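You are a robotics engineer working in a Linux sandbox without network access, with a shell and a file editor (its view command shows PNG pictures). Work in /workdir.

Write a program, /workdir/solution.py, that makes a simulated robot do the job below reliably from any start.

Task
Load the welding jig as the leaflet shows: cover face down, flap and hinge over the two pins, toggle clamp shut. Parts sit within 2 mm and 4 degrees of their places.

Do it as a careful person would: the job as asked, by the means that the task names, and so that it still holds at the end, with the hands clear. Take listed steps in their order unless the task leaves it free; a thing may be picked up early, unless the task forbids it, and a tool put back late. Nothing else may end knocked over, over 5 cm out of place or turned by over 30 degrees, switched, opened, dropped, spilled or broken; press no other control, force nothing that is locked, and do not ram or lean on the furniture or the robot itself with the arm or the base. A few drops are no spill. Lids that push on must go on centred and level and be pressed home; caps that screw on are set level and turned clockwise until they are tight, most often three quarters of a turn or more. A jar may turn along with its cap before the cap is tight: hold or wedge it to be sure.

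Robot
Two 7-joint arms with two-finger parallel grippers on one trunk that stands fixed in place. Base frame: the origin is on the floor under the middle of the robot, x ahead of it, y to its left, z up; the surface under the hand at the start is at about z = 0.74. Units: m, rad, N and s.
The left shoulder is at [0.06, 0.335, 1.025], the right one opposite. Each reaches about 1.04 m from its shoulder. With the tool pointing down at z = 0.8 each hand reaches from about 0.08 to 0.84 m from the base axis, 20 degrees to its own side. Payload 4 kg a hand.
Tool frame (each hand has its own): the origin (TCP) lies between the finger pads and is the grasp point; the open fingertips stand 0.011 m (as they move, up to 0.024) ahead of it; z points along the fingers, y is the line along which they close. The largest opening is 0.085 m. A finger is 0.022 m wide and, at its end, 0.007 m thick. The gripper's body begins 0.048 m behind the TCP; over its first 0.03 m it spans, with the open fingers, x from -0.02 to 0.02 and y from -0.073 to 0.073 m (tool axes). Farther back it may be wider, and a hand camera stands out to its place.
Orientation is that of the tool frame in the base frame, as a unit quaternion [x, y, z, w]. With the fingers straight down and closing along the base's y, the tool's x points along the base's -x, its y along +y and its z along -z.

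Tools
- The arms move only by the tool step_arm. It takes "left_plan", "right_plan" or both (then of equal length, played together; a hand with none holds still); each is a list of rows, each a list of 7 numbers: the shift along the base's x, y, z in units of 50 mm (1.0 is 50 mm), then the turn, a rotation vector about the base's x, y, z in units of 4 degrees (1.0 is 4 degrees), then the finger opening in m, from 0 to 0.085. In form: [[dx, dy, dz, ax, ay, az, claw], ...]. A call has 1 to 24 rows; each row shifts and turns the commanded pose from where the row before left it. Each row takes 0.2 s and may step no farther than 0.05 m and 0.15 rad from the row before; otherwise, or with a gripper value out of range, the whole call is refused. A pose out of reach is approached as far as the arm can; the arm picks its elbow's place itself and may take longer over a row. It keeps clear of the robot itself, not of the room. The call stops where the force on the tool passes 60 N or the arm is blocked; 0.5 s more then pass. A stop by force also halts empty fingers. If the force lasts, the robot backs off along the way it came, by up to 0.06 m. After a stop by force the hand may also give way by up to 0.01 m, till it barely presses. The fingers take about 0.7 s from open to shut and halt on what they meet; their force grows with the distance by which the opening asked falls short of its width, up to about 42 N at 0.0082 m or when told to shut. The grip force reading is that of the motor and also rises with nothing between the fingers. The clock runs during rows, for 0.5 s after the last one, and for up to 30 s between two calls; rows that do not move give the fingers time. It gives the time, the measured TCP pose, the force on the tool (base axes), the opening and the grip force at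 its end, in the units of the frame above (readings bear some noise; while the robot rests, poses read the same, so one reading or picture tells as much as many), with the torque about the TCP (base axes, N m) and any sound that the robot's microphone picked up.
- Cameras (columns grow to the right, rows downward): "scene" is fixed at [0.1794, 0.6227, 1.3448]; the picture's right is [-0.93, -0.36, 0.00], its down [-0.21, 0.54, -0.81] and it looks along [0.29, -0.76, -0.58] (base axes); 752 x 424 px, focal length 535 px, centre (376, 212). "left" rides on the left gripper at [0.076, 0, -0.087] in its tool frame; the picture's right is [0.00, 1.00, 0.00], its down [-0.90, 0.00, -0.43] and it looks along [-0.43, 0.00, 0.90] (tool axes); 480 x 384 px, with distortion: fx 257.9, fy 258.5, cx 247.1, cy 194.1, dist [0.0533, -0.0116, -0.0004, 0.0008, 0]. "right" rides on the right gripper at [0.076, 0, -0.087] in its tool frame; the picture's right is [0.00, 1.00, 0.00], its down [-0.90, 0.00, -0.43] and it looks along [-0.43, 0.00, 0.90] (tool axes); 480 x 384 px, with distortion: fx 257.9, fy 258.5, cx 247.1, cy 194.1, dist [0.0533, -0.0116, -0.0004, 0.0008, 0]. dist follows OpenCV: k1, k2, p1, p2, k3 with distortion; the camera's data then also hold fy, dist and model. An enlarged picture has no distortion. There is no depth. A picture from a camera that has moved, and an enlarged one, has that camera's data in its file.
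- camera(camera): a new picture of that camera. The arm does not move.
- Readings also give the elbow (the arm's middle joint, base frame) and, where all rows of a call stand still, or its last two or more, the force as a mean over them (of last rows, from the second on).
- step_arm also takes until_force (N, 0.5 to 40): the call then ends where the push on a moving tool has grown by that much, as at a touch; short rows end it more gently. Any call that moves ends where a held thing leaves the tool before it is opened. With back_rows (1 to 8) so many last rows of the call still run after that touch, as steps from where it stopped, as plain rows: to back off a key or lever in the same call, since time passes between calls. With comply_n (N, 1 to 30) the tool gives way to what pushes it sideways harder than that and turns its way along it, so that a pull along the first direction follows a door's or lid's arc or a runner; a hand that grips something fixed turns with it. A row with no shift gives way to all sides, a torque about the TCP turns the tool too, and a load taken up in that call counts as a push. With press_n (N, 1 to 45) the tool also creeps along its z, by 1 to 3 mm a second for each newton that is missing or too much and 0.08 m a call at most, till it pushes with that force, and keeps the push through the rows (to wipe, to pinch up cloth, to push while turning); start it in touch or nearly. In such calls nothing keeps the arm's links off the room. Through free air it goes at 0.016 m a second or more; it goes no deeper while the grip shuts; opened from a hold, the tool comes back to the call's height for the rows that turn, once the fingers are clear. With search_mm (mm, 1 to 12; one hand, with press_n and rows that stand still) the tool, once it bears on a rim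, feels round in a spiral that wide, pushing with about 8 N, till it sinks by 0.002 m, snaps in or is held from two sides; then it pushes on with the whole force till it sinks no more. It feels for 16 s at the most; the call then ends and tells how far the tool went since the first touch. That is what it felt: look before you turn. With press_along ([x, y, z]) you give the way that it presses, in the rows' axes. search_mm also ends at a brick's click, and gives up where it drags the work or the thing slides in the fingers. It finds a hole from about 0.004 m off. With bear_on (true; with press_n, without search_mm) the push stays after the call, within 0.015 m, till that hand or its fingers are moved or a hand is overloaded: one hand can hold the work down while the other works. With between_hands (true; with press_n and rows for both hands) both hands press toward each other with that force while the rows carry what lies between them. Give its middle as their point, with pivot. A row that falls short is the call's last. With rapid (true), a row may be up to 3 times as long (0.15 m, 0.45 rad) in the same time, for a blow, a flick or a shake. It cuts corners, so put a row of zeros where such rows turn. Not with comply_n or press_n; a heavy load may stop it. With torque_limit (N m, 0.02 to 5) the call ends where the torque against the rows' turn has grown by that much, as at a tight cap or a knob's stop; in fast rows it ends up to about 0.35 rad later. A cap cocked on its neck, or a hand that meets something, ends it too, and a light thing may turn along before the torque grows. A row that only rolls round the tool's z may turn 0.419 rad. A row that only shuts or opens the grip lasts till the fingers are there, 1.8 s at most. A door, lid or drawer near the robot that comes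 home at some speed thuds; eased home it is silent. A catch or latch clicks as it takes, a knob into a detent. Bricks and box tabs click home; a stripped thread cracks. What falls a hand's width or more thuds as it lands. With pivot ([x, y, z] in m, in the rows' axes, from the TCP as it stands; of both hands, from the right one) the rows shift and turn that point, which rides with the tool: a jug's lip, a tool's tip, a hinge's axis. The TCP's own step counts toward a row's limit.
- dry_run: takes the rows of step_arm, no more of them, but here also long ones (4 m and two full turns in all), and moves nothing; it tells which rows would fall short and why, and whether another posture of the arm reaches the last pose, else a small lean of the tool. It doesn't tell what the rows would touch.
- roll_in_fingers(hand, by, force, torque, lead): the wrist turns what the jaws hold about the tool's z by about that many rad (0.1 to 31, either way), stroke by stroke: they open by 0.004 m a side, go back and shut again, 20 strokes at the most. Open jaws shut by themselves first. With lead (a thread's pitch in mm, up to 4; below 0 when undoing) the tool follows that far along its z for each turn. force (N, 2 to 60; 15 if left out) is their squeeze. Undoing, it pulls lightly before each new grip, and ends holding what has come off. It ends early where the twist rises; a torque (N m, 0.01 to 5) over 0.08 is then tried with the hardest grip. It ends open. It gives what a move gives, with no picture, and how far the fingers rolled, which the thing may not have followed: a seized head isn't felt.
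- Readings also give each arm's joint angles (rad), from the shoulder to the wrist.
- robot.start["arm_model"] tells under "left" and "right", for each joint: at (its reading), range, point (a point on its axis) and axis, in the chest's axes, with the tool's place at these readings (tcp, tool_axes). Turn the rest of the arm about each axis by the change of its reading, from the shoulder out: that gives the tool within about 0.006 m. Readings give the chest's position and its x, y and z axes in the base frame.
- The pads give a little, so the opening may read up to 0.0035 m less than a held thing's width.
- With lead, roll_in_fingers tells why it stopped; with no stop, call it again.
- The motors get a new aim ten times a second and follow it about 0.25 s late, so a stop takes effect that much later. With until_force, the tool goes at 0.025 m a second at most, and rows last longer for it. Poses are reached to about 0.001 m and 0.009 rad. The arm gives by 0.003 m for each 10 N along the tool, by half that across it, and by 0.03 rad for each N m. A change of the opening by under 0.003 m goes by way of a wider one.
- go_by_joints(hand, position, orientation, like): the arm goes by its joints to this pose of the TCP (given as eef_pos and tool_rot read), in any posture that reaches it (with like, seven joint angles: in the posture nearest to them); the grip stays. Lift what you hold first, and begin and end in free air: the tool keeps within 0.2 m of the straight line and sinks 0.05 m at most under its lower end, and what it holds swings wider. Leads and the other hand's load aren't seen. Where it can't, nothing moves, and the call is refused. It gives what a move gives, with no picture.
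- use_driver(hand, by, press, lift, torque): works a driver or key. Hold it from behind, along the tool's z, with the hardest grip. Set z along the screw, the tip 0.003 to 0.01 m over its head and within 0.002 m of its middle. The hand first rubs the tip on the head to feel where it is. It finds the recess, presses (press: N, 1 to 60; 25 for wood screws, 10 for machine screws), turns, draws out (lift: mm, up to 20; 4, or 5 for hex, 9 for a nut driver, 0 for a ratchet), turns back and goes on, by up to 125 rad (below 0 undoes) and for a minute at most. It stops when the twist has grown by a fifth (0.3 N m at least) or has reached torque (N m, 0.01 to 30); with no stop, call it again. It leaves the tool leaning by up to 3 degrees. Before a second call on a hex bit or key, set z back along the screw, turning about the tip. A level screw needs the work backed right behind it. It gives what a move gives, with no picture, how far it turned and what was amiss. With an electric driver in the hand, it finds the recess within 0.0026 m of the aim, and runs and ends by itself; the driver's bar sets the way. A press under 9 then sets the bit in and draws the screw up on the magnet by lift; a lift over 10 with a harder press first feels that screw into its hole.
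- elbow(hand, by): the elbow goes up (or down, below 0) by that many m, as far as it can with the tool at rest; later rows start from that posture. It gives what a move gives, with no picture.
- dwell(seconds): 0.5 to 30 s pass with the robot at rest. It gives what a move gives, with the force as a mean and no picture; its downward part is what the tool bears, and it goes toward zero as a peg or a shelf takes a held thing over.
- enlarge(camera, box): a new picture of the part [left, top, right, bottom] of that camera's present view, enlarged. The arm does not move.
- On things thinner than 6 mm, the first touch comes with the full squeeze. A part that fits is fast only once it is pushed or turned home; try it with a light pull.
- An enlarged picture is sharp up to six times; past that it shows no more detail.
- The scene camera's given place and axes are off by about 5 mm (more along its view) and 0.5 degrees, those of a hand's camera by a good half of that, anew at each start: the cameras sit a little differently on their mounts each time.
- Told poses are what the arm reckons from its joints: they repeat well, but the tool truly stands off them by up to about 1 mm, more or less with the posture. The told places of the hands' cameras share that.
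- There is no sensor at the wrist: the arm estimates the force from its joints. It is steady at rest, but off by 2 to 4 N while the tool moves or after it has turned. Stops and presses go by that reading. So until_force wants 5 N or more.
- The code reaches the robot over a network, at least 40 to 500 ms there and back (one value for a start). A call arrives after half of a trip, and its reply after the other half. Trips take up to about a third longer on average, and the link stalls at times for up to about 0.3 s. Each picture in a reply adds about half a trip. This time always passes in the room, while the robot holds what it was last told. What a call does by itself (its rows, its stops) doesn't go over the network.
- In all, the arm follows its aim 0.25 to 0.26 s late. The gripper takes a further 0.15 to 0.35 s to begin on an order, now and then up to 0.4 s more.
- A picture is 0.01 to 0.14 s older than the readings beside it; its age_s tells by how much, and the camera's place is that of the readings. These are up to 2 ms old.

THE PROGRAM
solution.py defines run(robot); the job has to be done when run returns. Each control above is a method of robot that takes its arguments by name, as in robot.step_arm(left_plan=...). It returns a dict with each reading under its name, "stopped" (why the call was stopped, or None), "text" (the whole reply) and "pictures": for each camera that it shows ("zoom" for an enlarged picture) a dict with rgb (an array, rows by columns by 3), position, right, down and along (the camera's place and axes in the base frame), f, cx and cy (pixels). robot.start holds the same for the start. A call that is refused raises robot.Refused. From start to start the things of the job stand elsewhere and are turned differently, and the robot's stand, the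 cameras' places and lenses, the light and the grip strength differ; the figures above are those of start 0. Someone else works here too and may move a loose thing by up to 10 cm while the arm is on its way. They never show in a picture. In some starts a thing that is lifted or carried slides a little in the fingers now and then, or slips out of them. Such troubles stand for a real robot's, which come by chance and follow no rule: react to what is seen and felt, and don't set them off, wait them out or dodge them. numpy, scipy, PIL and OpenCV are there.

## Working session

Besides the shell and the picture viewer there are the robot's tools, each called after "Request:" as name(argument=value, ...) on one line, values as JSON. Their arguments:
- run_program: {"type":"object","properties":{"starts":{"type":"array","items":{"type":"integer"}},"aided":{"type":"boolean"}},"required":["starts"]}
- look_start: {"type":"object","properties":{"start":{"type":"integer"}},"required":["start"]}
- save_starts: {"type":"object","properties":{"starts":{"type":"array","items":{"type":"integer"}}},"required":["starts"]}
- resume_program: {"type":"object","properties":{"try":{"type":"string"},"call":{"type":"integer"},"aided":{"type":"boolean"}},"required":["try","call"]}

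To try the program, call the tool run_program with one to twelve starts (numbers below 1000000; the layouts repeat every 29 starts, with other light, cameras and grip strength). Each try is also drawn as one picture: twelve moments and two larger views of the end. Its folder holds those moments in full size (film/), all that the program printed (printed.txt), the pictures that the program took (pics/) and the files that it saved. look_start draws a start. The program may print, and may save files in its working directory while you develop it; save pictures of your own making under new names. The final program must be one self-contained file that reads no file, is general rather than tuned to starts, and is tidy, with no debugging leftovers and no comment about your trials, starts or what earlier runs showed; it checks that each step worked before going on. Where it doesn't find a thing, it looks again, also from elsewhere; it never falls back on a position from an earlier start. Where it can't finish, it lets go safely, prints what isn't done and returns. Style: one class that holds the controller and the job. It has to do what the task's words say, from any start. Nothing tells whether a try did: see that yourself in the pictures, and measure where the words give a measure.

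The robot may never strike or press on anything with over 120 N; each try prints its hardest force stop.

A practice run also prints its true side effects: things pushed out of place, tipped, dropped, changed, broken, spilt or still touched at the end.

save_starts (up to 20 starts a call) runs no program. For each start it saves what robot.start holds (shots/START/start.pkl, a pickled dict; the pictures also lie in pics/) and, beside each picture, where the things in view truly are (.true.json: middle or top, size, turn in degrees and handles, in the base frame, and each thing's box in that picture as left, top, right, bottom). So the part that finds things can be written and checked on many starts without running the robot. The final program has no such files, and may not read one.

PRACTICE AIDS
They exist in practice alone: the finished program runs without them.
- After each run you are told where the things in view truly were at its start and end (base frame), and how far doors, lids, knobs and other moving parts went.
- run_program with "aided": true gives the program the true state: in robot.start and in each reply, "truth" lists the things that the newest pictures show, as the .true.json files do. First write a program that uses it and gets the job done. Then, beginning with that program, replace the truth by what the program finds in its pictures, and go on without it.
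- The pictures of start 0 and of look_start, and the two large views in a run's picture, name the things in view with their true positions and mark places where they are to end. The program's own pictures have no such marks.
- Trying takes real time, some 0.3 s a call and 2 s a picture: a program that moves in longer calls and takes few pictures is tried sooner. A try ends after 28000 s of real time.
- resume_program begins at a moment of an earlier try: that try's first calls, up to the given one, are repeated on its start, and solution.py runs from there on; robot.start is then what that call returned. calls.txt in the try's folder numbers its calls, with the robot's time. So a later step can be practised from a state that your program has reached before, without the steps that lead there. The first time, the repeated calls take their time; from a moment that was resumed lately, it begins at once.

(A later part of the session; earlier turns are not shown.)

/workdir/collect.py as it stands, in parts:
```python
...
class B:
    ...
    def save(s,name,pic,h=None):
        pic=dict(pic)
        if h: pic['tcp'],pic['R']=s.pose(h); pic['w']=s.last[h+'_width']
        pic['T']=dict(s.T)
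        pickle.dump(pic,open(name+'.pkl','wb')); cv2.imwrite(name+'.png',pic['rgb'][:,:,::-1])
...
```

Request:
run_program(starts=[2052,2053,2054,2055,2056,2057,2058,2059,2060,2061,2062,2063])

```text
start 2052: the program ran to its end; ended at 280 s after 145 calls; force stops 0; side effects: none; picture: runs/034_start2052/film.png
truly, at the start (base frame, m): pressed cover middle [0.431, 0.065, 0.764], turned 90.0 degrees; tabbed flap middle [0.369, -0.335, 0.764], turned 87.0 degrees; flat hinge middle [0.481, -0.315, 0.759], turned -90.0 degrees; water tube middle [0.513, -0.515, 0.783], turned -90.0 degrees; copper shank middle [0.589, -0.515, 0.783], turned -90.0 degrees; electrode cap middle [0.501, -0.605, 0.752], turned -90.0 degrees; leaflet middle [0.727, -0.126, 0.873], turned -97.0 degrees; toggle clamp middle [0.391, -0.215, 0.829], turned to 95.0 degrees (shut 0.0, open 95.0); leaflet middle [0.84, -0.67, 0.873], turned -90.0 degrees
truly, at the end (base frame, m): pressed cover middle [0.431, -0.109, 0.76], turned 90.0 degrees; tabbed flap middle [0.391, -0.11, 0.764], turned -90.0 degrees; flat hinge middle [0.391, -0.141, 0.76], turned -90.0 degrees; red work t-shirt middle [0.43, 0.559, 0.784], its own corners (two of the hem, then the upper outer ends) [[0.419, 0.629, 0.741], [0.423, 0.418, 0.749], [0.369, 0.506, 0.741], [0.38, 0.544, 0.741]], the middle of its top edge [0.358, 0.489, 0.741], 13% lying open; water tube middle [0.513, -0.515, 0.783], turned -90.0 degrees; copper shank middle [0.589, -0.515, 0.783], turned -90.0 degrees; toggle clamp middle [0.391, -0.151, 0.797], turned to 0.1 degrees (shut 0.0, open 95.0); electrode cap middle [0.501, -0.605, 0.752], turned -90.0 degrees
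truly, parts that move: toggle clamp turns from 0 (shut) to 95 (open) degrees: 95 at the start, 0.1 to 95 on the way, 0.1 at the end
The jig is loaded and clamped.

start 2053: the program ran to its end; ended at 286 s after 157 calls; force stops 0; side effects: none; picture: runs/034_start2053/film.png
truly, at the start (base frame, m): pressed cover middle [0.481, 0.115, 0.764], turned 90.0 degrees; tabbed flap middle [0.36, -0.288, 0.759], turned 92.0 degrees; flat hinge middle [0.531, -0.265, 0.759], turned -90.0 degrees; toggle clamp middle [0.441, -0.165, 0.829], turned to 95.0 degrees (shut 0.0, open 95.0); water tube middle [0.563, -0.465, 0.783], turned -90.0 degrees; copper shank middle [0.639, -0.465, 0.783], turned -90.0 degrees; electrode cap middle [0.551, -0.555, 0.752], turned -90.0 degrees; leaflet middle [0.77, 0.048, 0.873], turned -93.0 degrees
truly, at the end (base frame, m): pressed cover middle [0.48, -0.061, 0.76], turned 90.0 degrees; tabbed flap middle [0.442, -0.06, 0.764], turned -90.0 degrees; flat hinge middle [0.441, -0.091, 0.76], turned -90.0 degrees; water tube middle [0.563, -0.465, 0.783], turned -90.0 degrees; red work t-shirt middle [0.481, 0.609, 0.784], its own corners (two of the hem, then the upper outer ends) [[0.469, 0.678, 0.741], [0.473, 0.468, 0.749], [0.42, 0.555, 0.741], [0.43, 0.594, 0.741]], the middle of its top edge [0.408, 0.539, 0.741], 13% lying open; electrode cap middle [0.551, -0.555, 0.752], turned -90.0 degrees; copper shank middle [0.639, -0.465, 0.783], turned -90.0 degrees; toggle clamp middle [0.441, -0.101, 0.797], turned to 0.1 degrees (shut 0.0, open 95.0)
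truly, parts that move: toggle clamp turns from 0 (shut) to 95 (open) degrees: 95 at the start, 0.1 to 95 on the way, 0.1 at the end
The jig is loaded and clamped.

start 2054: the program ran to its end; ended at 273 s after 145 calls; force stops 0; side effects: none; picture: runs/034_start2054/film.png
truly, at the start (base frame, m): pressed cover middle [0.531, 0.165, 0.764], turned 90.0 degrees; tabbed flap middle [0.471, -0.164, 0.762], turned -14.0 degrees; flat hinge middle [0.581, -0.215, 0.759], turned -90.0 degrees; toggle clamp middle [0.491, -0.115, 0.829], turned to 95.0 degrees (shut 0.0, open 95.0); water tube middle [0.613, -0.415, 0.783], turned -90.0 degrees; copper shank middle [0.689, -0.415, 0.783], turned -90.0 degrees; electrode cap middle [0.601, -0.505, 0.752], turned -90.0 degrees; leaflet middle [0.839, 0.041, 0.873], turned -98.0 degrees
truly, at the end (base frame, m): pressed cover middle [0.531, -0.01, 0.76], turned 90.0 degrees; tabbed flap middle [0.491, -0.009, 0.764], turned -90.0 degrees; flat hinge middle [0.492, -0.041, 0.76], turned -90.0 degrees; water tube middle [0.613, -0.415, 0.783], turned -90.0 degrees; electrode cap middle [0.601, -0.505, 0.752], turned -90.0 degrees; copper shank middle [0.689, -0.415, 0.783], turned -90.0 degrees
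truly, parts that move: toggle clamp turns from 0 (shut) to 95 (open) degrees: 95 at the start, 0.1 to 95 on the way, 0.1 at the end
The jig is loaded and clamped.

start 2055: the program ran to its end; ended at 265 s after 138 calls; force stops 0; side effects: none; picture: runs/034_start2055/film.png
truly, at the start (base frame, m): pressed cover middle [0.531, 0.265, 0.764], turned 90.0 degrees; tabbed flap middle [0.372, -0.105, 0.748], turned -19.0 degrees; flat hinge middle [0.581, -0.115, 0.759], turned -90.0 degrees; toggle clamp middle [0.491, -0.015, 0.829], turned to 95.0 degrees (shut 0.0, open 95.0); water tube middle [0.613, -0.315, 0.783], turned -90.0 degrees; copper shank middle [0.689, -0.315, 0.783], turned -90.0 degrees; leaflet middle [0.807, 0.142, 0.873], turned -89.0 degrees; electrode cap middle [0.601, -0.405, 0.752], turned -90.0 degrees
truly, at the end (base frame, m): pressed cover middle [0.531, 0.09, 0.76], turned 90.0 degrees; tabbed flap middle [0.491, 0.09, 0.764], turned -90.0 degrees; flat hinge middle [0.491, 0.059, 0.76], turned -90.0 degrees; water tube middle [0.613, -0.315, 0.783], turned -90.0 degrees; electrode cap middle [0.601, -0.405, 0.752], turned -90.0 degrees; copper shank middle [0.689, -0.315, 0.783], turned -90.0 degrees
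truly, parts that move: toggle clamp turns from 0 (shut) to 95 (open) degrees: 95 at the start, 0.1 to 95 on the way, 0.1 at the end
The jig is loaded and clamped.

start 2056: the program ran to its end; ended at 266 s after 144 calls; force stops 0; side effects: none; picture: runs/034_start2056/film.png
truly, at the start (base frame, m): pressed cover middle [0.431, 0.165, 0.764], turned 90.0 degrees; tabbed flap middle [0.264, -0.191, 0.748], turned -109.0 degrees; flat hinge middle [0.481, -0.215, 0.759], turned -90.0 degrees; leaflet middle [0.682, 0.086, 0.873], turned -97.0 degrees; water tube middle [0.513, -0.415, 0.783], turned -90.0 degrees; toggle clamp middle [0.391, -0.115, 0.829], turned to 95.0 degrees (shut 0.0, open 95.0); copper shank middle [0.589, -0.415, 0.783], turned -90.0 degrees; electrode cap middle [0.501, -0.505, 0.752], turned -90.0 degrees
truly, at the end (base frame, m): pressed cover middle [0.431, -0.01, 0.76], turned 90.0 degrees; tabbed flap middle [0.391, -0.01, 0.764], turned -90.0 degrees; flat hinge middle [0.392, -0.041, 0.76], turned -90.0 degrees; water tube middle [0.513, -0.415, 0.783], turned -90.0 degrees; electrode cap middle [0.501, -0.505, 0.752], turned -90.0 degrees; copper shank middle [0.589, -0.415, 0.783], turned -90.0 degrees; red work t-shirt middle [0.43, 0.659, 0.784], its own corners (two of the hem, then the upper outer ends) [[0.419, 0.729, 0.741], [0.423, 0.518, 0.749], [0.369, 0.606, 0.741], [0.38, 0.644, 0.741]], the middle of its top edge [0.358, 0.589, 0.741], 13% lying open; toggle clamp middle [0.391, -0.051, 0.797], turned to 0.1 degrees (shut 0.0, open 95.0)
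truly, parts that move: toggle clamp turns from 0 (shut) to 95 (open) degrees: 95 at the start, 0.1 to 95 on the way, 0.1 at the end
The jig is loaded and clamped.

start 2057: the program ran to its end; ended at 359 s after 180 calls; force stops 0; side effects: none; picture: runs/034_start2057/film.png
truly, at the start (base frame, m): pressed cover middle [0.431, 0.165, 0.764], turned 90.0 degrees; tabbed flap middle [0.279, -0.079, 0.755], turned -177.0 degrees; flat hinge middle [0.481, -0.215, 0.759], turned -90.0 degrees; toggle clamp middle [0.391, -0.115, 0.829], turned to 95.0 degrees (shut 0.0, open 95.0); leaflet middle [0.701, 0.039, 0.873], turned -98.0 degrees; water tube middle [0.513, -0.415, 0.783], turned -90.0 degrees; copper shank middle [0.589, -0.415, 0.783], turned -90.0 degrees; electrode cap middle [0.501, -0.505, 0.752], turned -90.0 degrees
truly, at the end (base frame, m): pressed cover middle [0.432, -0.01, 0.76], turned 90.0 degrees; tabbed flap middle [0.391, -0.01, 0.764], turned -90.0 degrees; flat hinge middle [0.391, -0.041, 0.76], turned -90.0 degrees; water tube middle [0.513, -0.415, 0.783], turned -90.0 degrees; electrode cap middle [0.501, -0.505, 0.752], turned -90.0 degrees; copper shank middle [0.589, -0.415, 0.783], turned -90.0 degrees; red work t-shirt middle [0.43, 0.659, 0.784], its own corners (two of the hem, then the upper outer ends) [[0.419, 0.729, 0.741], [0.423, 0.518, 0.749], [0.369, 0.606, 0.741], [0.38, 0.644, 0.741]], the middle of its top edge [0.358, 0.589, 0.741], 13% lying open; toggle clamp middle [0.391, -0.051, 0.797], turned to 0.1 degrees (shut 0.0, open 95.0)
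truly, parts that move: toggle clamp turns from 0 (shut) to 95 (open) degrees: 95 at the start, 0.1 to 95 on the way, 0.1 at the end
Trouble: the flap slipped out of the fingers
The jig is loaded and clamped.

start 2058: the program ran to its end; ended at 283 s after 177 calls; force stops 0; side effects: none; picture: runs/034_start2058/film.png
truly, at the start (base frame, m): pressed cover middle [0.431, 0.165, 0.764], turned 90.0 degrees; tabbed flap middle [0.448, 0.035, 0.764], turned -55.0 degrees; flat hinge middle [0.481, -0.215, 0.759], turned -90.0 degrees; toggle clamp middle [0.391, -0.115, 0.829], turned to 95.0 degrees (shut 0.0, open 95.0); water tube middle [0.513, -0.415, 0.783], turned -90.0 degrees; copper shank middle [0.589, -0.415, 0.783], turned -90.0 degrees; electrode cap middle [0.501, -0.505, 0.752], turned -90.0 degrees; leaflet middle [0.707, -0.029, 0.873], turned -79.0 degrees
truly, at the end (base frame, m): pressed cover middle [0.431, -0.01, 0.76], turned 90.0 degrees; tabbed flap middle [0.391, -0.01, 0.764], turned -90.0 degrees; flat hinge middle [0.391, -0.041, 0.76], turned -90.0 degrees; water tube middle [0.513, -0.415, 0.783], turned -90.0 degrees; electrode cap middle [0.501, -0.505, 0.752], turned -90.0 degrees; copper shank middle [0.589, -0.415, 0.783], turned -90.0 degrees; red work t-shirt middle [0.43, 0.659, 0.784], its own corners (two of the hem, then the upper outer ends) [[0.419, 0.729, 0.741], [0.423, 0.518, 0.749], [0.369, 0.606, 0.741], [0.38, 0.644, 0.741]], the middle of its top edge [0.358, 0.589, 0.741], 13% lying open; toggle clamp middle [0.391, -0.051, 0.797], turned to 0.1 degrees (shut 0.0, open 95.0)
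truly, parts that move: toggle clamp turns from 0 (shut) to 95 (open) degrees: 95 at the start, 0.1 to 95 on the way, 0.1 at the end
The jig is loaded and clamped.

start 2059: the program ran to its end; ended at 373 s after 225 calls; force stops 0; side effects: none; picture: runs/034_start2059/film.png
truly, at the start (base frame, m): pressed cover middle [0.431, 0.165, 0.764], turned 90.0 degrees; tabbed flap middle [0.479, -0.014, 0.764], turned -167.0 degrees; flat hinge middle [0.481, -0.215, 0.759], turned -90.0 degrees; toggle clamp middle [0.391, -0.115, 0.829], turned to 95.0 degrees (shut 0.0, open 95.0); leaflet middle [0.737, -0.046, 0.873], turned -86.0 degrees; water tube middle [0.513, -0.415, 0.783], turned -90.0 degrees; copper shank middle [0.589, -0.415, 0.783], turned -90.0 degrees
truly, at the end (base frame, m): pressed cover middle [0.43, -0.009, 0.76], turned 90.0 degrees; tabbed flap middle [0.391, -0.01, 0.764], turned -90.0 degrees; flat hinge middle [0.391, -0.041, 0.76], turned -90.0 degrees; water tube middle [0.513, -0.415, 0.783], turned -90.0 degrees; electrode cap middle [0.501, -0.505, 0.752], turned -90.0 degrees; copper shank middle [0.589, -0.415, 0.783], turned -90.0 degrees; toggle clamp middle [0.391, -0.051, 0.797], turned to 0.1 degrees (shut 0.0, open 95.0)
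truly, parts that move: toggle clamp turns from 0 (shut) to 95 (open) degrees: 95 at the start, 0.1 to 95 on the way, 0.1 at the end
Trouble: the flap slipped out of the fingers
Trouble: the hinge slipped out of the fingers
Trouble: the hinge slipped out of the fingers
The jig is loaded and clamped.

start 2060: the program ran to its end; ended at 296 s after 155 calls; force stops 0; side effects: none; picture: runs/034_start2060/film.png
truly, at the start (base frame, m): pressed cover middle [0.431, 0.165, 0.764], turned 90.0 degrees; tabbed flap middle [0.376, -0.227, 0.763], turned 7.0 degrees; flat hinge middle [0.481, -0.215, 0.759], turned -90.0 degrees; toggle clamp middle [0.391, -0.115, 0.829], turned to 95.0 degrees (shut 0.0, open 95.0); leaflet middle [0.719, 0.104, 0.873], turned -73.0 degrees; water tube middle [0.513, -0.415, 0.783], turned -90.0 degrees; copper shank middle [0.589, -0.415, 0.783], turned -90.0 degrees; electrode cap middle [0.501, -0.505, 0.752], turned -90.0 degrees
truly, at the end (base frame, m): pressed cover middle [0.43, -0.009, 0.76], turned 90.0 degrees; tabbed flap middle [0.39, -0.01, 0.764], turned -90.0 degrees; flat hinge middle [0.391, -0.041, 0.76], turned -90.0 degrees; water tube middle [0.513, -0.415, 0.783], turned -90.0 degrees; electrode cap middle [0.501, -0.505, 0.752], turned -90.0 degrees; copper shank middle [0.589, -0.415, 0.783], turned -90.0 degrees; toggle clamp middle [0.391, -0.051, 0.797], turned to 0.0 degrees (shut 0.0, open 95.0)
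truly, parts that move: toggle clamp turns from 0 (shut) to 95 (open) degrees: 95 at the start, 0 to 95 on the way, 0 at the end
The jig is loaded and clamped.

start 2061: the program ran to its end; ended at 318 s after 149 calls; force stops 0; side effects: none; picture: runs/034_start2061/film.png
truly, at the start (base frame, m): pressed cover middle [0.431, 0.165, 0.764], turned 90.0 degrees; tabbed flap middle [0.342, -0.141, 0.759], turned 125.0 degrees; flat hinge middle [0.481, -0.215, 0.759], turned -90.0 degrees; toggle clamp middle [0.391, -0.115, 0.829], turned to 95.0 degrees (shut 0.0, open 95.0); water tube middle [0.513, -0.415, 0.783], turned -90.0 degrees; copper shank middle [0.589, -0.415, 0.783], turned -90.0 degrees; electrode cap middle [0.501, -0.505, 0.752], turned -90.0 degrees; leaflet middle [0.717, -0.043, 0.873], turned -91.0 degrees
truly, at the end (base frame, m): pressed cover middle [0.431, -0.01, 0.76], turned 90.0 degrees; tabbed flap middle [0.391, -0.01, 0.764], turned -90.0 degrees; flat hinge middle [0.391, -0.041, 0.76], turned -90.0 degrees; water tube middle [0.513, -0.415, 0.783], turned -90.0 degrees; electrode cap middle [0.501, -0.505, 0.752], turned -90.0 degrees; copper shank middle [0.589, -0.415, 0.783], turned -90.0 degrees; red work t-shirt middle [0.43, 0.659, 0.784], its own corners (two of the hem, then the upper outer ends) [[0.419, 0.729, 0.741], [0.423, 0.518, 0.749], [0.369, 0.606, 0.741], [0.38, 0.644, 0.741]], the middle of its top edge [0.358, 0.589, 0.741], 13% lying open; toggle clamp middle [0.391, -0.051, 0.797], turned to 0.1 degrees (shut 0.0, open 95.0)
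truly, parts that move: toggle clamp turns from 0 (shut) to 95 (open) degrees: 95 at the start, 0.1 to 95 on the way, 0.1 at the end
The jig is loaded and clamped.

start 2062: the program ran to its end; ended at 388 s after 234 calls; force stops 0; side effects: none; picture: runs/034_start2062/film.png
truly, at the start (base frame, m): pressed cover middle [0.481, 0.115, 0.764], turned 90.0 degrees; tabbed flap middle [0.444, -0.038, 0.764], turned 178.0 degrees; flat hinge middle [0.531, -0.265, 0.759], turned -90.0 degrees; toggle clamp middle [0.441, -0.165, 0.829], turned to 95.0 degrees (shut 0.0, open 95.0); leaflet middle [0.765, 0.062, 0.873], turned -107.0 degrees; water tube middle [0.563, -0.465, 0.783], turned -90.0 degrees; copper shank middle [0.639, -0.465, 0.783], turned -90.0 degrees; electrode cap middle [0.551, -0.555, 0.752], turned -90.0 degrees
truly, at the end (base frame, m): pressed cover middle [0.481, -0.06, 0.76], turned 90.0 degrees; tabbed flap middle [0.441, -0.06, 0.764], turned -90.0 degrees; flat hinge middle [0.441, -0.091, 0.76], turned -90.0 degrees; water tube middle [0.563, -0.465, 0.783], turned -90.0 degrees; red work t-shirt middle [0.48, 0.609, 0.784], its own corners (two of the hem, then the upper outer ends) [[0.469, 0.679, 0.741], [0.473, 0.468, 0.749], [0.419, 0.556, 0.741], [0.43, 0.594, 0.741]], the middle of its top edge [0.408, 0.539, 0.741], 13% lying open; electrode cap middle [0.551, -0.555, 0.752], turned -90.0 degrees; copper shank middle [0.639, -0.465, 0.783], turned -90.0 degrees; toggle clamp middle [0.441, -0.101, 0.797], turned to 0.1 degrees (shut 0.0, open 95.0)
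truly, parts that move: toggle clamp turns from 0 (shut) to 95 (open) degrees: 95 at the start, 0.1 to 95 on the way, 0.1 at the end
Trouble: the flap slipped out of the fingers
Trouble: the cover slipped out of the fingers
Trouble: the flap slipped out of the fingers
The jig is loaded and clamped.

start 2063: the program ran to its end; ended at 279 s after 156 calls; force stops 0; side effects: none; picture: runs/034_start2063/film.png
truly, at the start (base frame, m): pressed cover middle [0.481, 0.215, 0.764], turned 90.0 degrees; tabbed flap middle [0.343, -0.186, 0.748], turned 1.0 degrees; flat hinge middle [0.531, -0.165, 0.759], turned -90.0 degrees; toggle clamp middle [0.441, -0.065, 0.829], turned to 95.0 degrees (shut 0.0, open 95.0); water tube middle [0.563, -0.365, 0.783], turned -90.0 degrees; copper shank middle [0.639, -0.365, 0.783], turned -90.0 degrees; electrode cap middle [0.551, -0.455, 0.752], turned -90.0 degrees; leaflet middle [0.788, 0.105, 0.873], turned -94.0 degrees
truly, at the end (base frame, m): pressed cover middle [0.482, 0.04, 0.76], turned 90.0 degrees; tabbed flap middle [0.441, 0.041, 0.764], turned -90.0 degrees; flat hinge middle [0.441, 0.009, 0.76], turned -90.0 degrees; water tube middle [0.563, -0.365, 0.783], turned -90.0 degrees; electrode cap middle [0.551, -0.455, 0.752], turned -90.0 degrees; copper shank middle [0.639, -0.365, 0.783], turned -90.0 degrees; red work t-shirt middle [0.48, 0.709, 0.784], its own corners (two of the hem, then the upper outer ends) [[0.469, 0.779, 0.741], [0.473, 0.568, 0.749], [0.419, 0.656, 0.741], [0.43, 0.694, 0.741]], the middle of its top edge [0.408, 0.639, 0.741], 13% lying open
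truly, parts that move: toggle clamp turns from 0 (shut) to 95 (open) degrees: 95 at the start, 0.1 to 95 on the way, 0.1 at the end
Trouble: the cover slipped out of the fingers
The jig is loaded and clamped.
```

```bash
cd /workdir && python - <<'E'
import glob
from PIL import Image, ImageDraw
ds=sorted(glob.glob('runs/034_*'))
M=Image.new('RGB',(4*400,3*320))
for i,d in enumerate(ds):
    p=sorted(glob.glob(d+'/pics/*zoom*.png'))[-1]
    im=Image.open(p).convert('RGB').resize((400,320)); ImageDraw.Draw(im).text((5,5),d[-4:],fill='yellow')
    M.paste(im,(i%4*400,i//4*320))
M.save('v/final12.png')
E
cmp solution.py runs/034_start2063/solution.py && echo same
```

```text
same
```

View /workdir/v/final12.png

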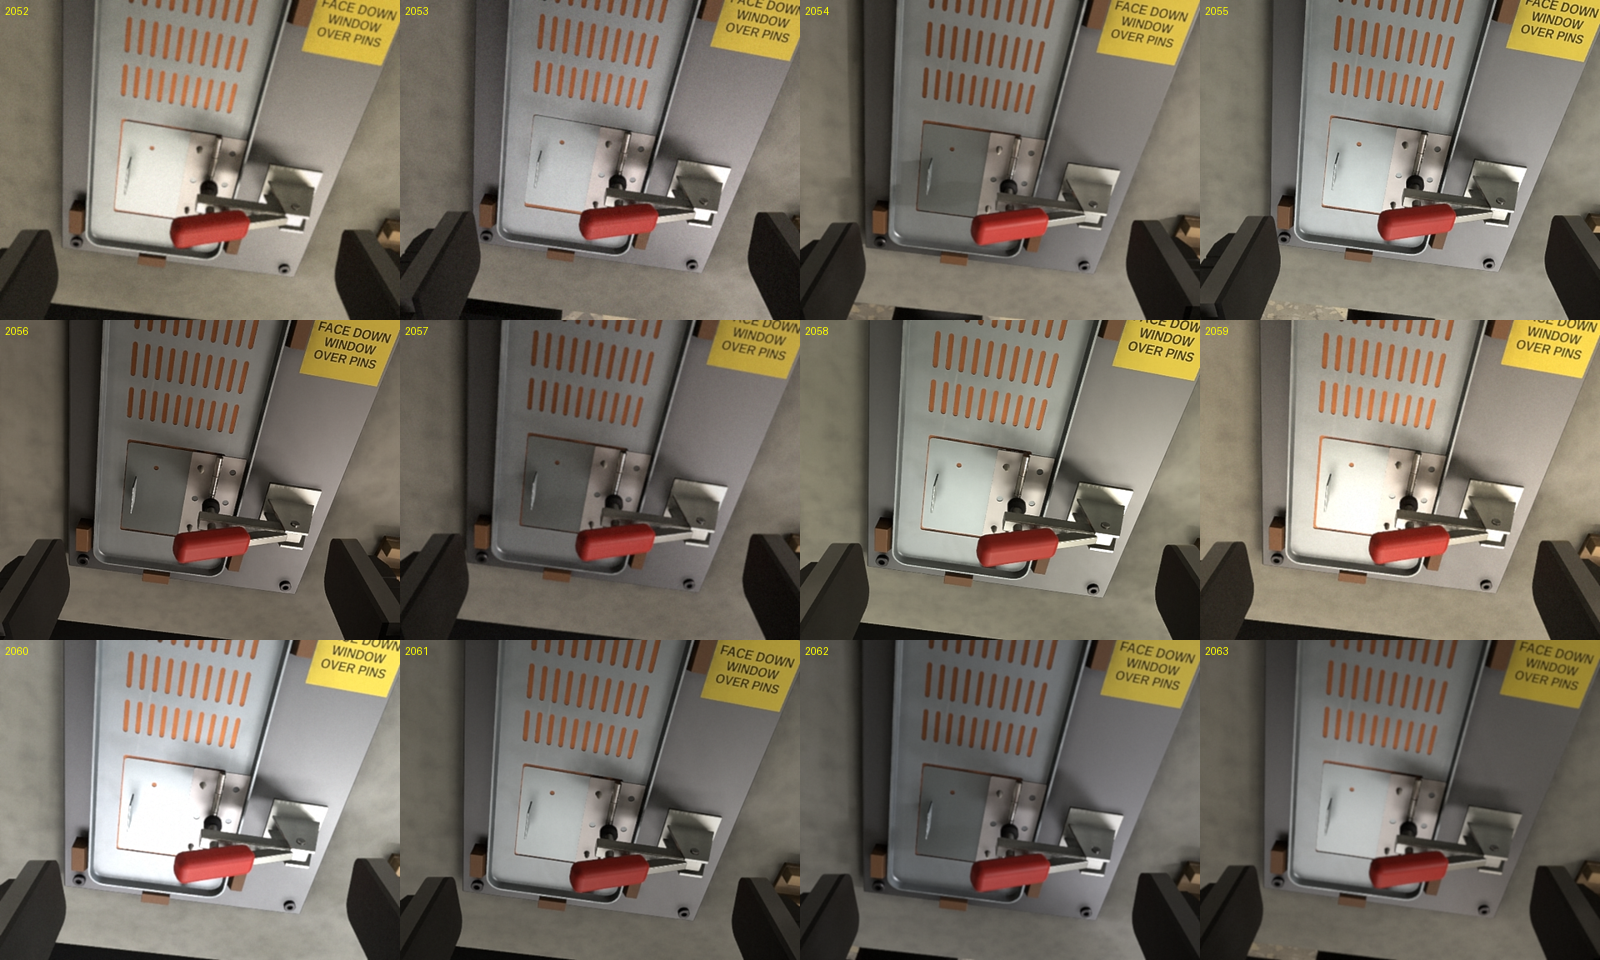

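View /workdir/runs/034_start2062/film.png

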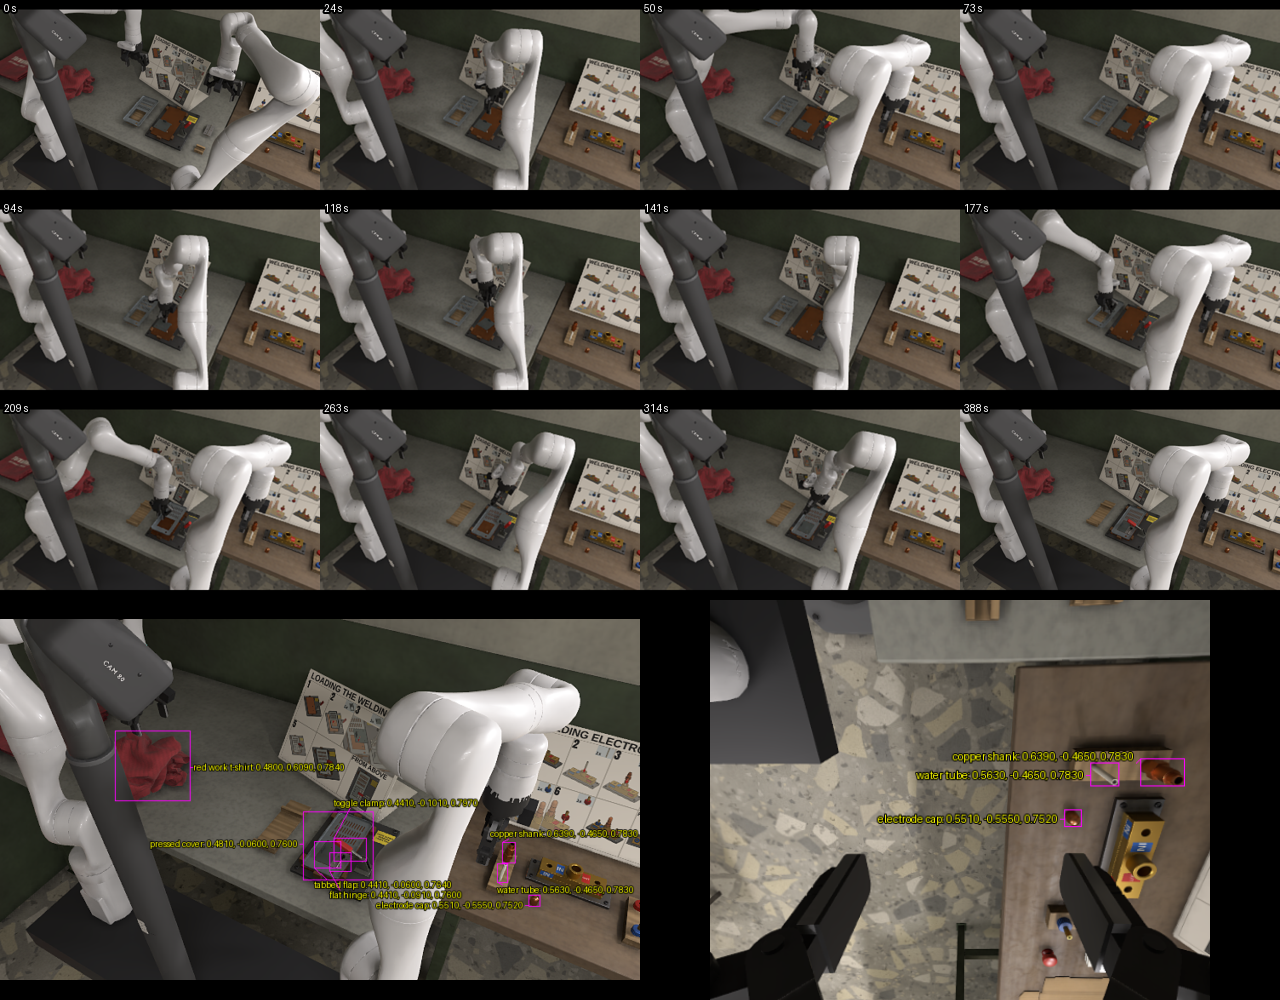

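Request:
run_program(starts=[2064,2065,2066,2067,2068])

```text
start 2064: the program ran to its end; ended at 282 s after 154 calls; force stops 0; side effects: none; picture: runs/035_start2064/film.png
truly, at the start (base frame, m): pressed cover middle [0.481, 0.165, 0.764], turned 90.0 degrees; tabbed flap middle [0.38, -0.143, 0.759], turned -98.0 degrees; flat hinge middle [0.531, -0.215, 0.759], turned -90.0 degrees; toggle clamp middle [0.441, -0.115, 0.829], turned to 95.0 degrees (shut 0.0, open 95.0); water tube middle [0.563, -0.415, 0.783], turned -90.0 degrees; copper shank middle [0.639, -0.415, 0.783], turned -90.0 degrees; electrode cap middle [0.551, -0.505, 0.752], turned -90.0 degrees; leaflet middle [0.758, -0.002, 0.873], turned -96.0 degrees
truly, at the end (base frame, m): pressed cover middle [0.481, -0.01, 0.76], turned 90.0 degrees; tabbed flap middle [0.441, -0.009, 0.764], turned -90.0 degrees; flat hinge middle [0.441, -0.041, 0.76], turned -90.0 degrees; water tube middle [0.563, -0.415, 0.783], turned -90.0 degrees; electrode cap middle [0.551, -0.505, 0.752], turned -90.0 degrees; red work t-shirt middle [0.48, 0.659, 0.784], its own corners (two of the hem, then the upper outer ends) [[0.469, 0.729, 0.741], [0.473, 0.518, 0.749], [0.419, 0.606, 0.741], [0.43, 0.644, 0.741]], the middle of its top edge [0.408, 0.589, 0.741], 13% lying open; copper shank middle [0.639, -0.415, 0.783], turned -90.0 degrees
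truly, parts that move: toggle clamp turns from 0 (shut) to 95 (open) degrees: 95 at the start, 0.1 to 95 on the way, 0.1 at the end
The jig is loaded and clamped.

start 2065: the program ran to its end; ended at 339 s after 166 calls; force stops 0; side effects: none; picture: runs/035_start2065/film.png
truly, at the start (base frame, m): pressed cover middle [0.481, 0.165, 0.764], turned 90.0 degrees; tabbed flap middle [0.422, -0.184, 0.761], turned 84.0 degrees; flat hinge middle [0.531, -0.215, 0.759], turned -90.0 degrees; toggle clamp middle [0.441, -0.115, 0.829], turned to 95.0 degrees (shut 0.0, open 95.0); water tube middle [0.563, -0.415, 0.783], turned -90.0 degrees; copper shank middle [0.639, -0.415, 0.783], turned -90.0 degrees; leaflet middle [0.749, -0.017, 0.873], turned -82.0 degrees; electrode cap middle [0.551, -0.505, 0.752], turned -90.0 degrees
truly, at the end (base frame, m): pressed cover middle [0.481, -0.009, 0.76], turned 90.0 degrees; tabbed flap middle [0.441, -0.01, 0.764], turned -90.0 degrees; flat hinge middle [0.441, -0.041, 0.76], turned -90.0 degrees; water tube middle [0.563, -0.415, 0.783], turned -90.0 degrees; electrode cap middle [0.551, -0.505, 0.752], turned -90.0 degrees; copper shank middle [0.639, -0.415, 0.783], turned -90.0 degrees; red work t-shirt middle [0.48, 0.659, 0.784], its own corners (two of the hem, then the upper outer ends) [[0.469, 0.729, 0.741], [0.473, 0.518, 0.749], [0.419, 0.606, 0.741], [0.43, 0.644, 0.741]], the middle of its top edge [0.408, 0.589, 0.741], 13% lying open
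truly, parts that move: toggle clamp turns from 0 (shut) to 95 (open) degrees: 95 at the start, 0.1 to 95 on the way, 0.1 at the end
Trouble: the hinge slipped out of the fingers
The jig is loaded and clamped.

start 2066: the program ran to its end; ended at 268 s after 145 calls; force stops 0; side effects: none; picture: runs/035_start2066/film.png
truly, at the start (base frame, m): pressed cover middle [0.431, 0.165, 0.764], turned 90.0 degrees; tabbed flap middle [0.276, -0.172, 0.748], turned 96.0 degrees; flat hinge middle [0.481, -0.215, 0.759], turned -90.0 degrees; toggle clamp middle [0.391, -0.115, 0.829], turned to 95.0 degrees (shut 0.0, open 95.0); leaflet middle [0.679, 0.01, 0.873], turned -84.0 degrees; water tube middle [0.513, -0.415, 0.783], turned -90.0 degrees; copper shank middle [0.589, -0.415, 0.783], turned -90.0 degrees; electrode cap middle [0.501, -0.505, 0.752], turned -90.0 degrees
truly, at the end (base frame, m): pressed cover middle [0.43, -0.01, 0.76], turned 90.0 degrees; tabbed flap middle [0.391, -0.01, 0.764], turned -90.0 degrees; flat hinge middle [0.391, -0.041, 0.76], turned -90.0 degrees; water tube middle [0.513, -0.415, 0.783], turned -90.0 degrees; electrode cap middle [0.501, -0.505, 0.752], turned -90.0 degrees; copper shank middle [0.589, -0.415, 0.783], turned -90.0 degrees; red work t-shirt middle [0.43, 0.659, 0.784], its own corners (two of the hem, then the upper outer ends) [[0.419, 0.729, 0.741], [0.423, 0.518, 0.749], [0.369, 0.606, 0.741], [0.38, 0.644, 0.741]], the middle of its top edge [0.358, 0.589, 0.741], 13% lying open; toggle clamp middle [0.391, -0.051, 0.797], turned to 0.1 degrees (shut 0.0, open 95.0)
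truly, parts that move: toggle clamp turns from 0 (shut) to 95 (open) degrees: 95 at the start, 0.1 to 95 on the way, 0.1 at the end
The jig is loaded and clamped.

start 2067: the program ran to its end; ended at 311 s after 169 calls; force stops 0; side effects: none; picture: runs/035_start2067/film.png
truly, at the start (base frame, m): pressed cover middle [0.431, 0.165, 0.764], turned 90.0 degrees; tabbed flap middle [0.472, 0.007, 0.764], turned -133.0 degrees; flat hinge middle [0.481, -0.215, 0.759], turned -90.0 degrees; toggle clamp middle [0.391, -0.115, 0.829], turned to 95.0 degrees (shut 0.0, open 95.0); water tube middle [0.513, -0.415, 0.783], turned -90.0 degrees; copper shank middle [0.589, -0.415, 0.783], turned -90.0 degrees; electrode cap middle [0.501, -0.505, 0.752], turned -90.0 degrees; leaflet middle [0.748, 0.033, 0.873], turned -100.0 degrees
truly, at the end (base frame, m): pressed cover middle [0.431, -0.011, 0.76], turned 90.0 degrees; tabbed flap middle [0.392, -0.01, 0.764], turned -90.0 degrees; flat hinge middle [0.391, -0.041, 0.76], turned -90.0 degrees; water tube middle [0.513, -0.415, 0.783], turned -90.0 degrees; electrode cap middle [0.501, -0.505, 0.752], turned -90.0 degrees; copper shank middle [0.589, -0.415, 0.783], turned -90.0 degrees; red work t-shirt middle [0.431, 0.659, 0.784], its own corners (two of the hem, then the upper outer ends) [[0.419, 0.728, 0.741], [0.423, 0.518, 0.749], [0.37, 0.605, 0.741], [0.38, 0.644, 0.741]], the middle of its top edge [0.358, 0.589, 0.741], 13% lying open; toggle clamp middle [0.391, -0.051, 0.797], turned to 0.1 degrees (shut 0.0, open 95.0)
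truly, parts that move: toggle clamp turns from 0 (shut) to 95 (open) degrees: 95 at the start, 0.1 to 95 on the way, 0.1 at the end
The jig is loaded and clamped.

start 2068: the program ran to its end; ended at 260 s after 144 calls; force stops 0; side effects: none; picture: runs/035_start2068/film.png
truly, at the start (base frame, m): pressed cover middle [0.431, 0.115, 0.764], turned 90.0 degrees; tabbed flap middle [0.292, -0.24, 0.756], turned -41.0 degrees; flat hinge middle [0.481, -0.265, 0.759], turned -90.0 degrees; leaflet middle [0.678, 0.006, 0.873], turned -95.0 degrees; water tube middle [0.513, -0.465, 0.783], turned -90.0 degrees; copper shank middle [0.589, -0.465, 0.783], turned -90.0 degrees; electrode cap middle [0.501, -0.555, 0.752], turned -90.0 degrees; toggle clamp middle [0.391, -0.165, 0.829], turned to 95.0 degrees (shut 0.0, open 95.0)
truly, at the end (base frame, m): pressed cover middle [0.43, -0.06, 0.76], turned 90.0 degrees; tabbed flap middle [0.392, -0.06, 0.764], turned -90.0 degrees; flat hinge middle [0.391, -0.091, 0.76], turned -90.0 degrees; water tube middle [0.513, -0.465, 0.783], turned -90.0 degrees; copper shank middle [0.589, -0.465, 0.783], turned -90.0 degrees; electrode cap middle [0.501, -0.555, 0.752], turned -90.0 degrees; toggle clamp middle [0.391, -0.101, 0.797], turned to 0.1 degrees (shut 0.0, open 95.0)
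truly, parts that move: toggle clamp turns from 0 (shut) to 95 (open) degrees: 95 at the start, 0.1 to 95 on the way, 0.1 at the end
The jig is loaded and clamped.
```

```bash
cd /workdir && cmp solution.py runs/035_start2068/solution.py && echo same; grep -c slipped runs/03[45]_*/printed.txt | grep -v ":0"; tail -4 solution.py
```

```text
same
runs/034_start2057/printed.txt:1
runs/034_start2059/printed.txt:3
runs/034_start2062/printed.txt:3
runs/034_start2063/printed.txt:1
runs/035_start2065/printed.txt:1


def run(robot):
    JigLoader(robot).run()
```

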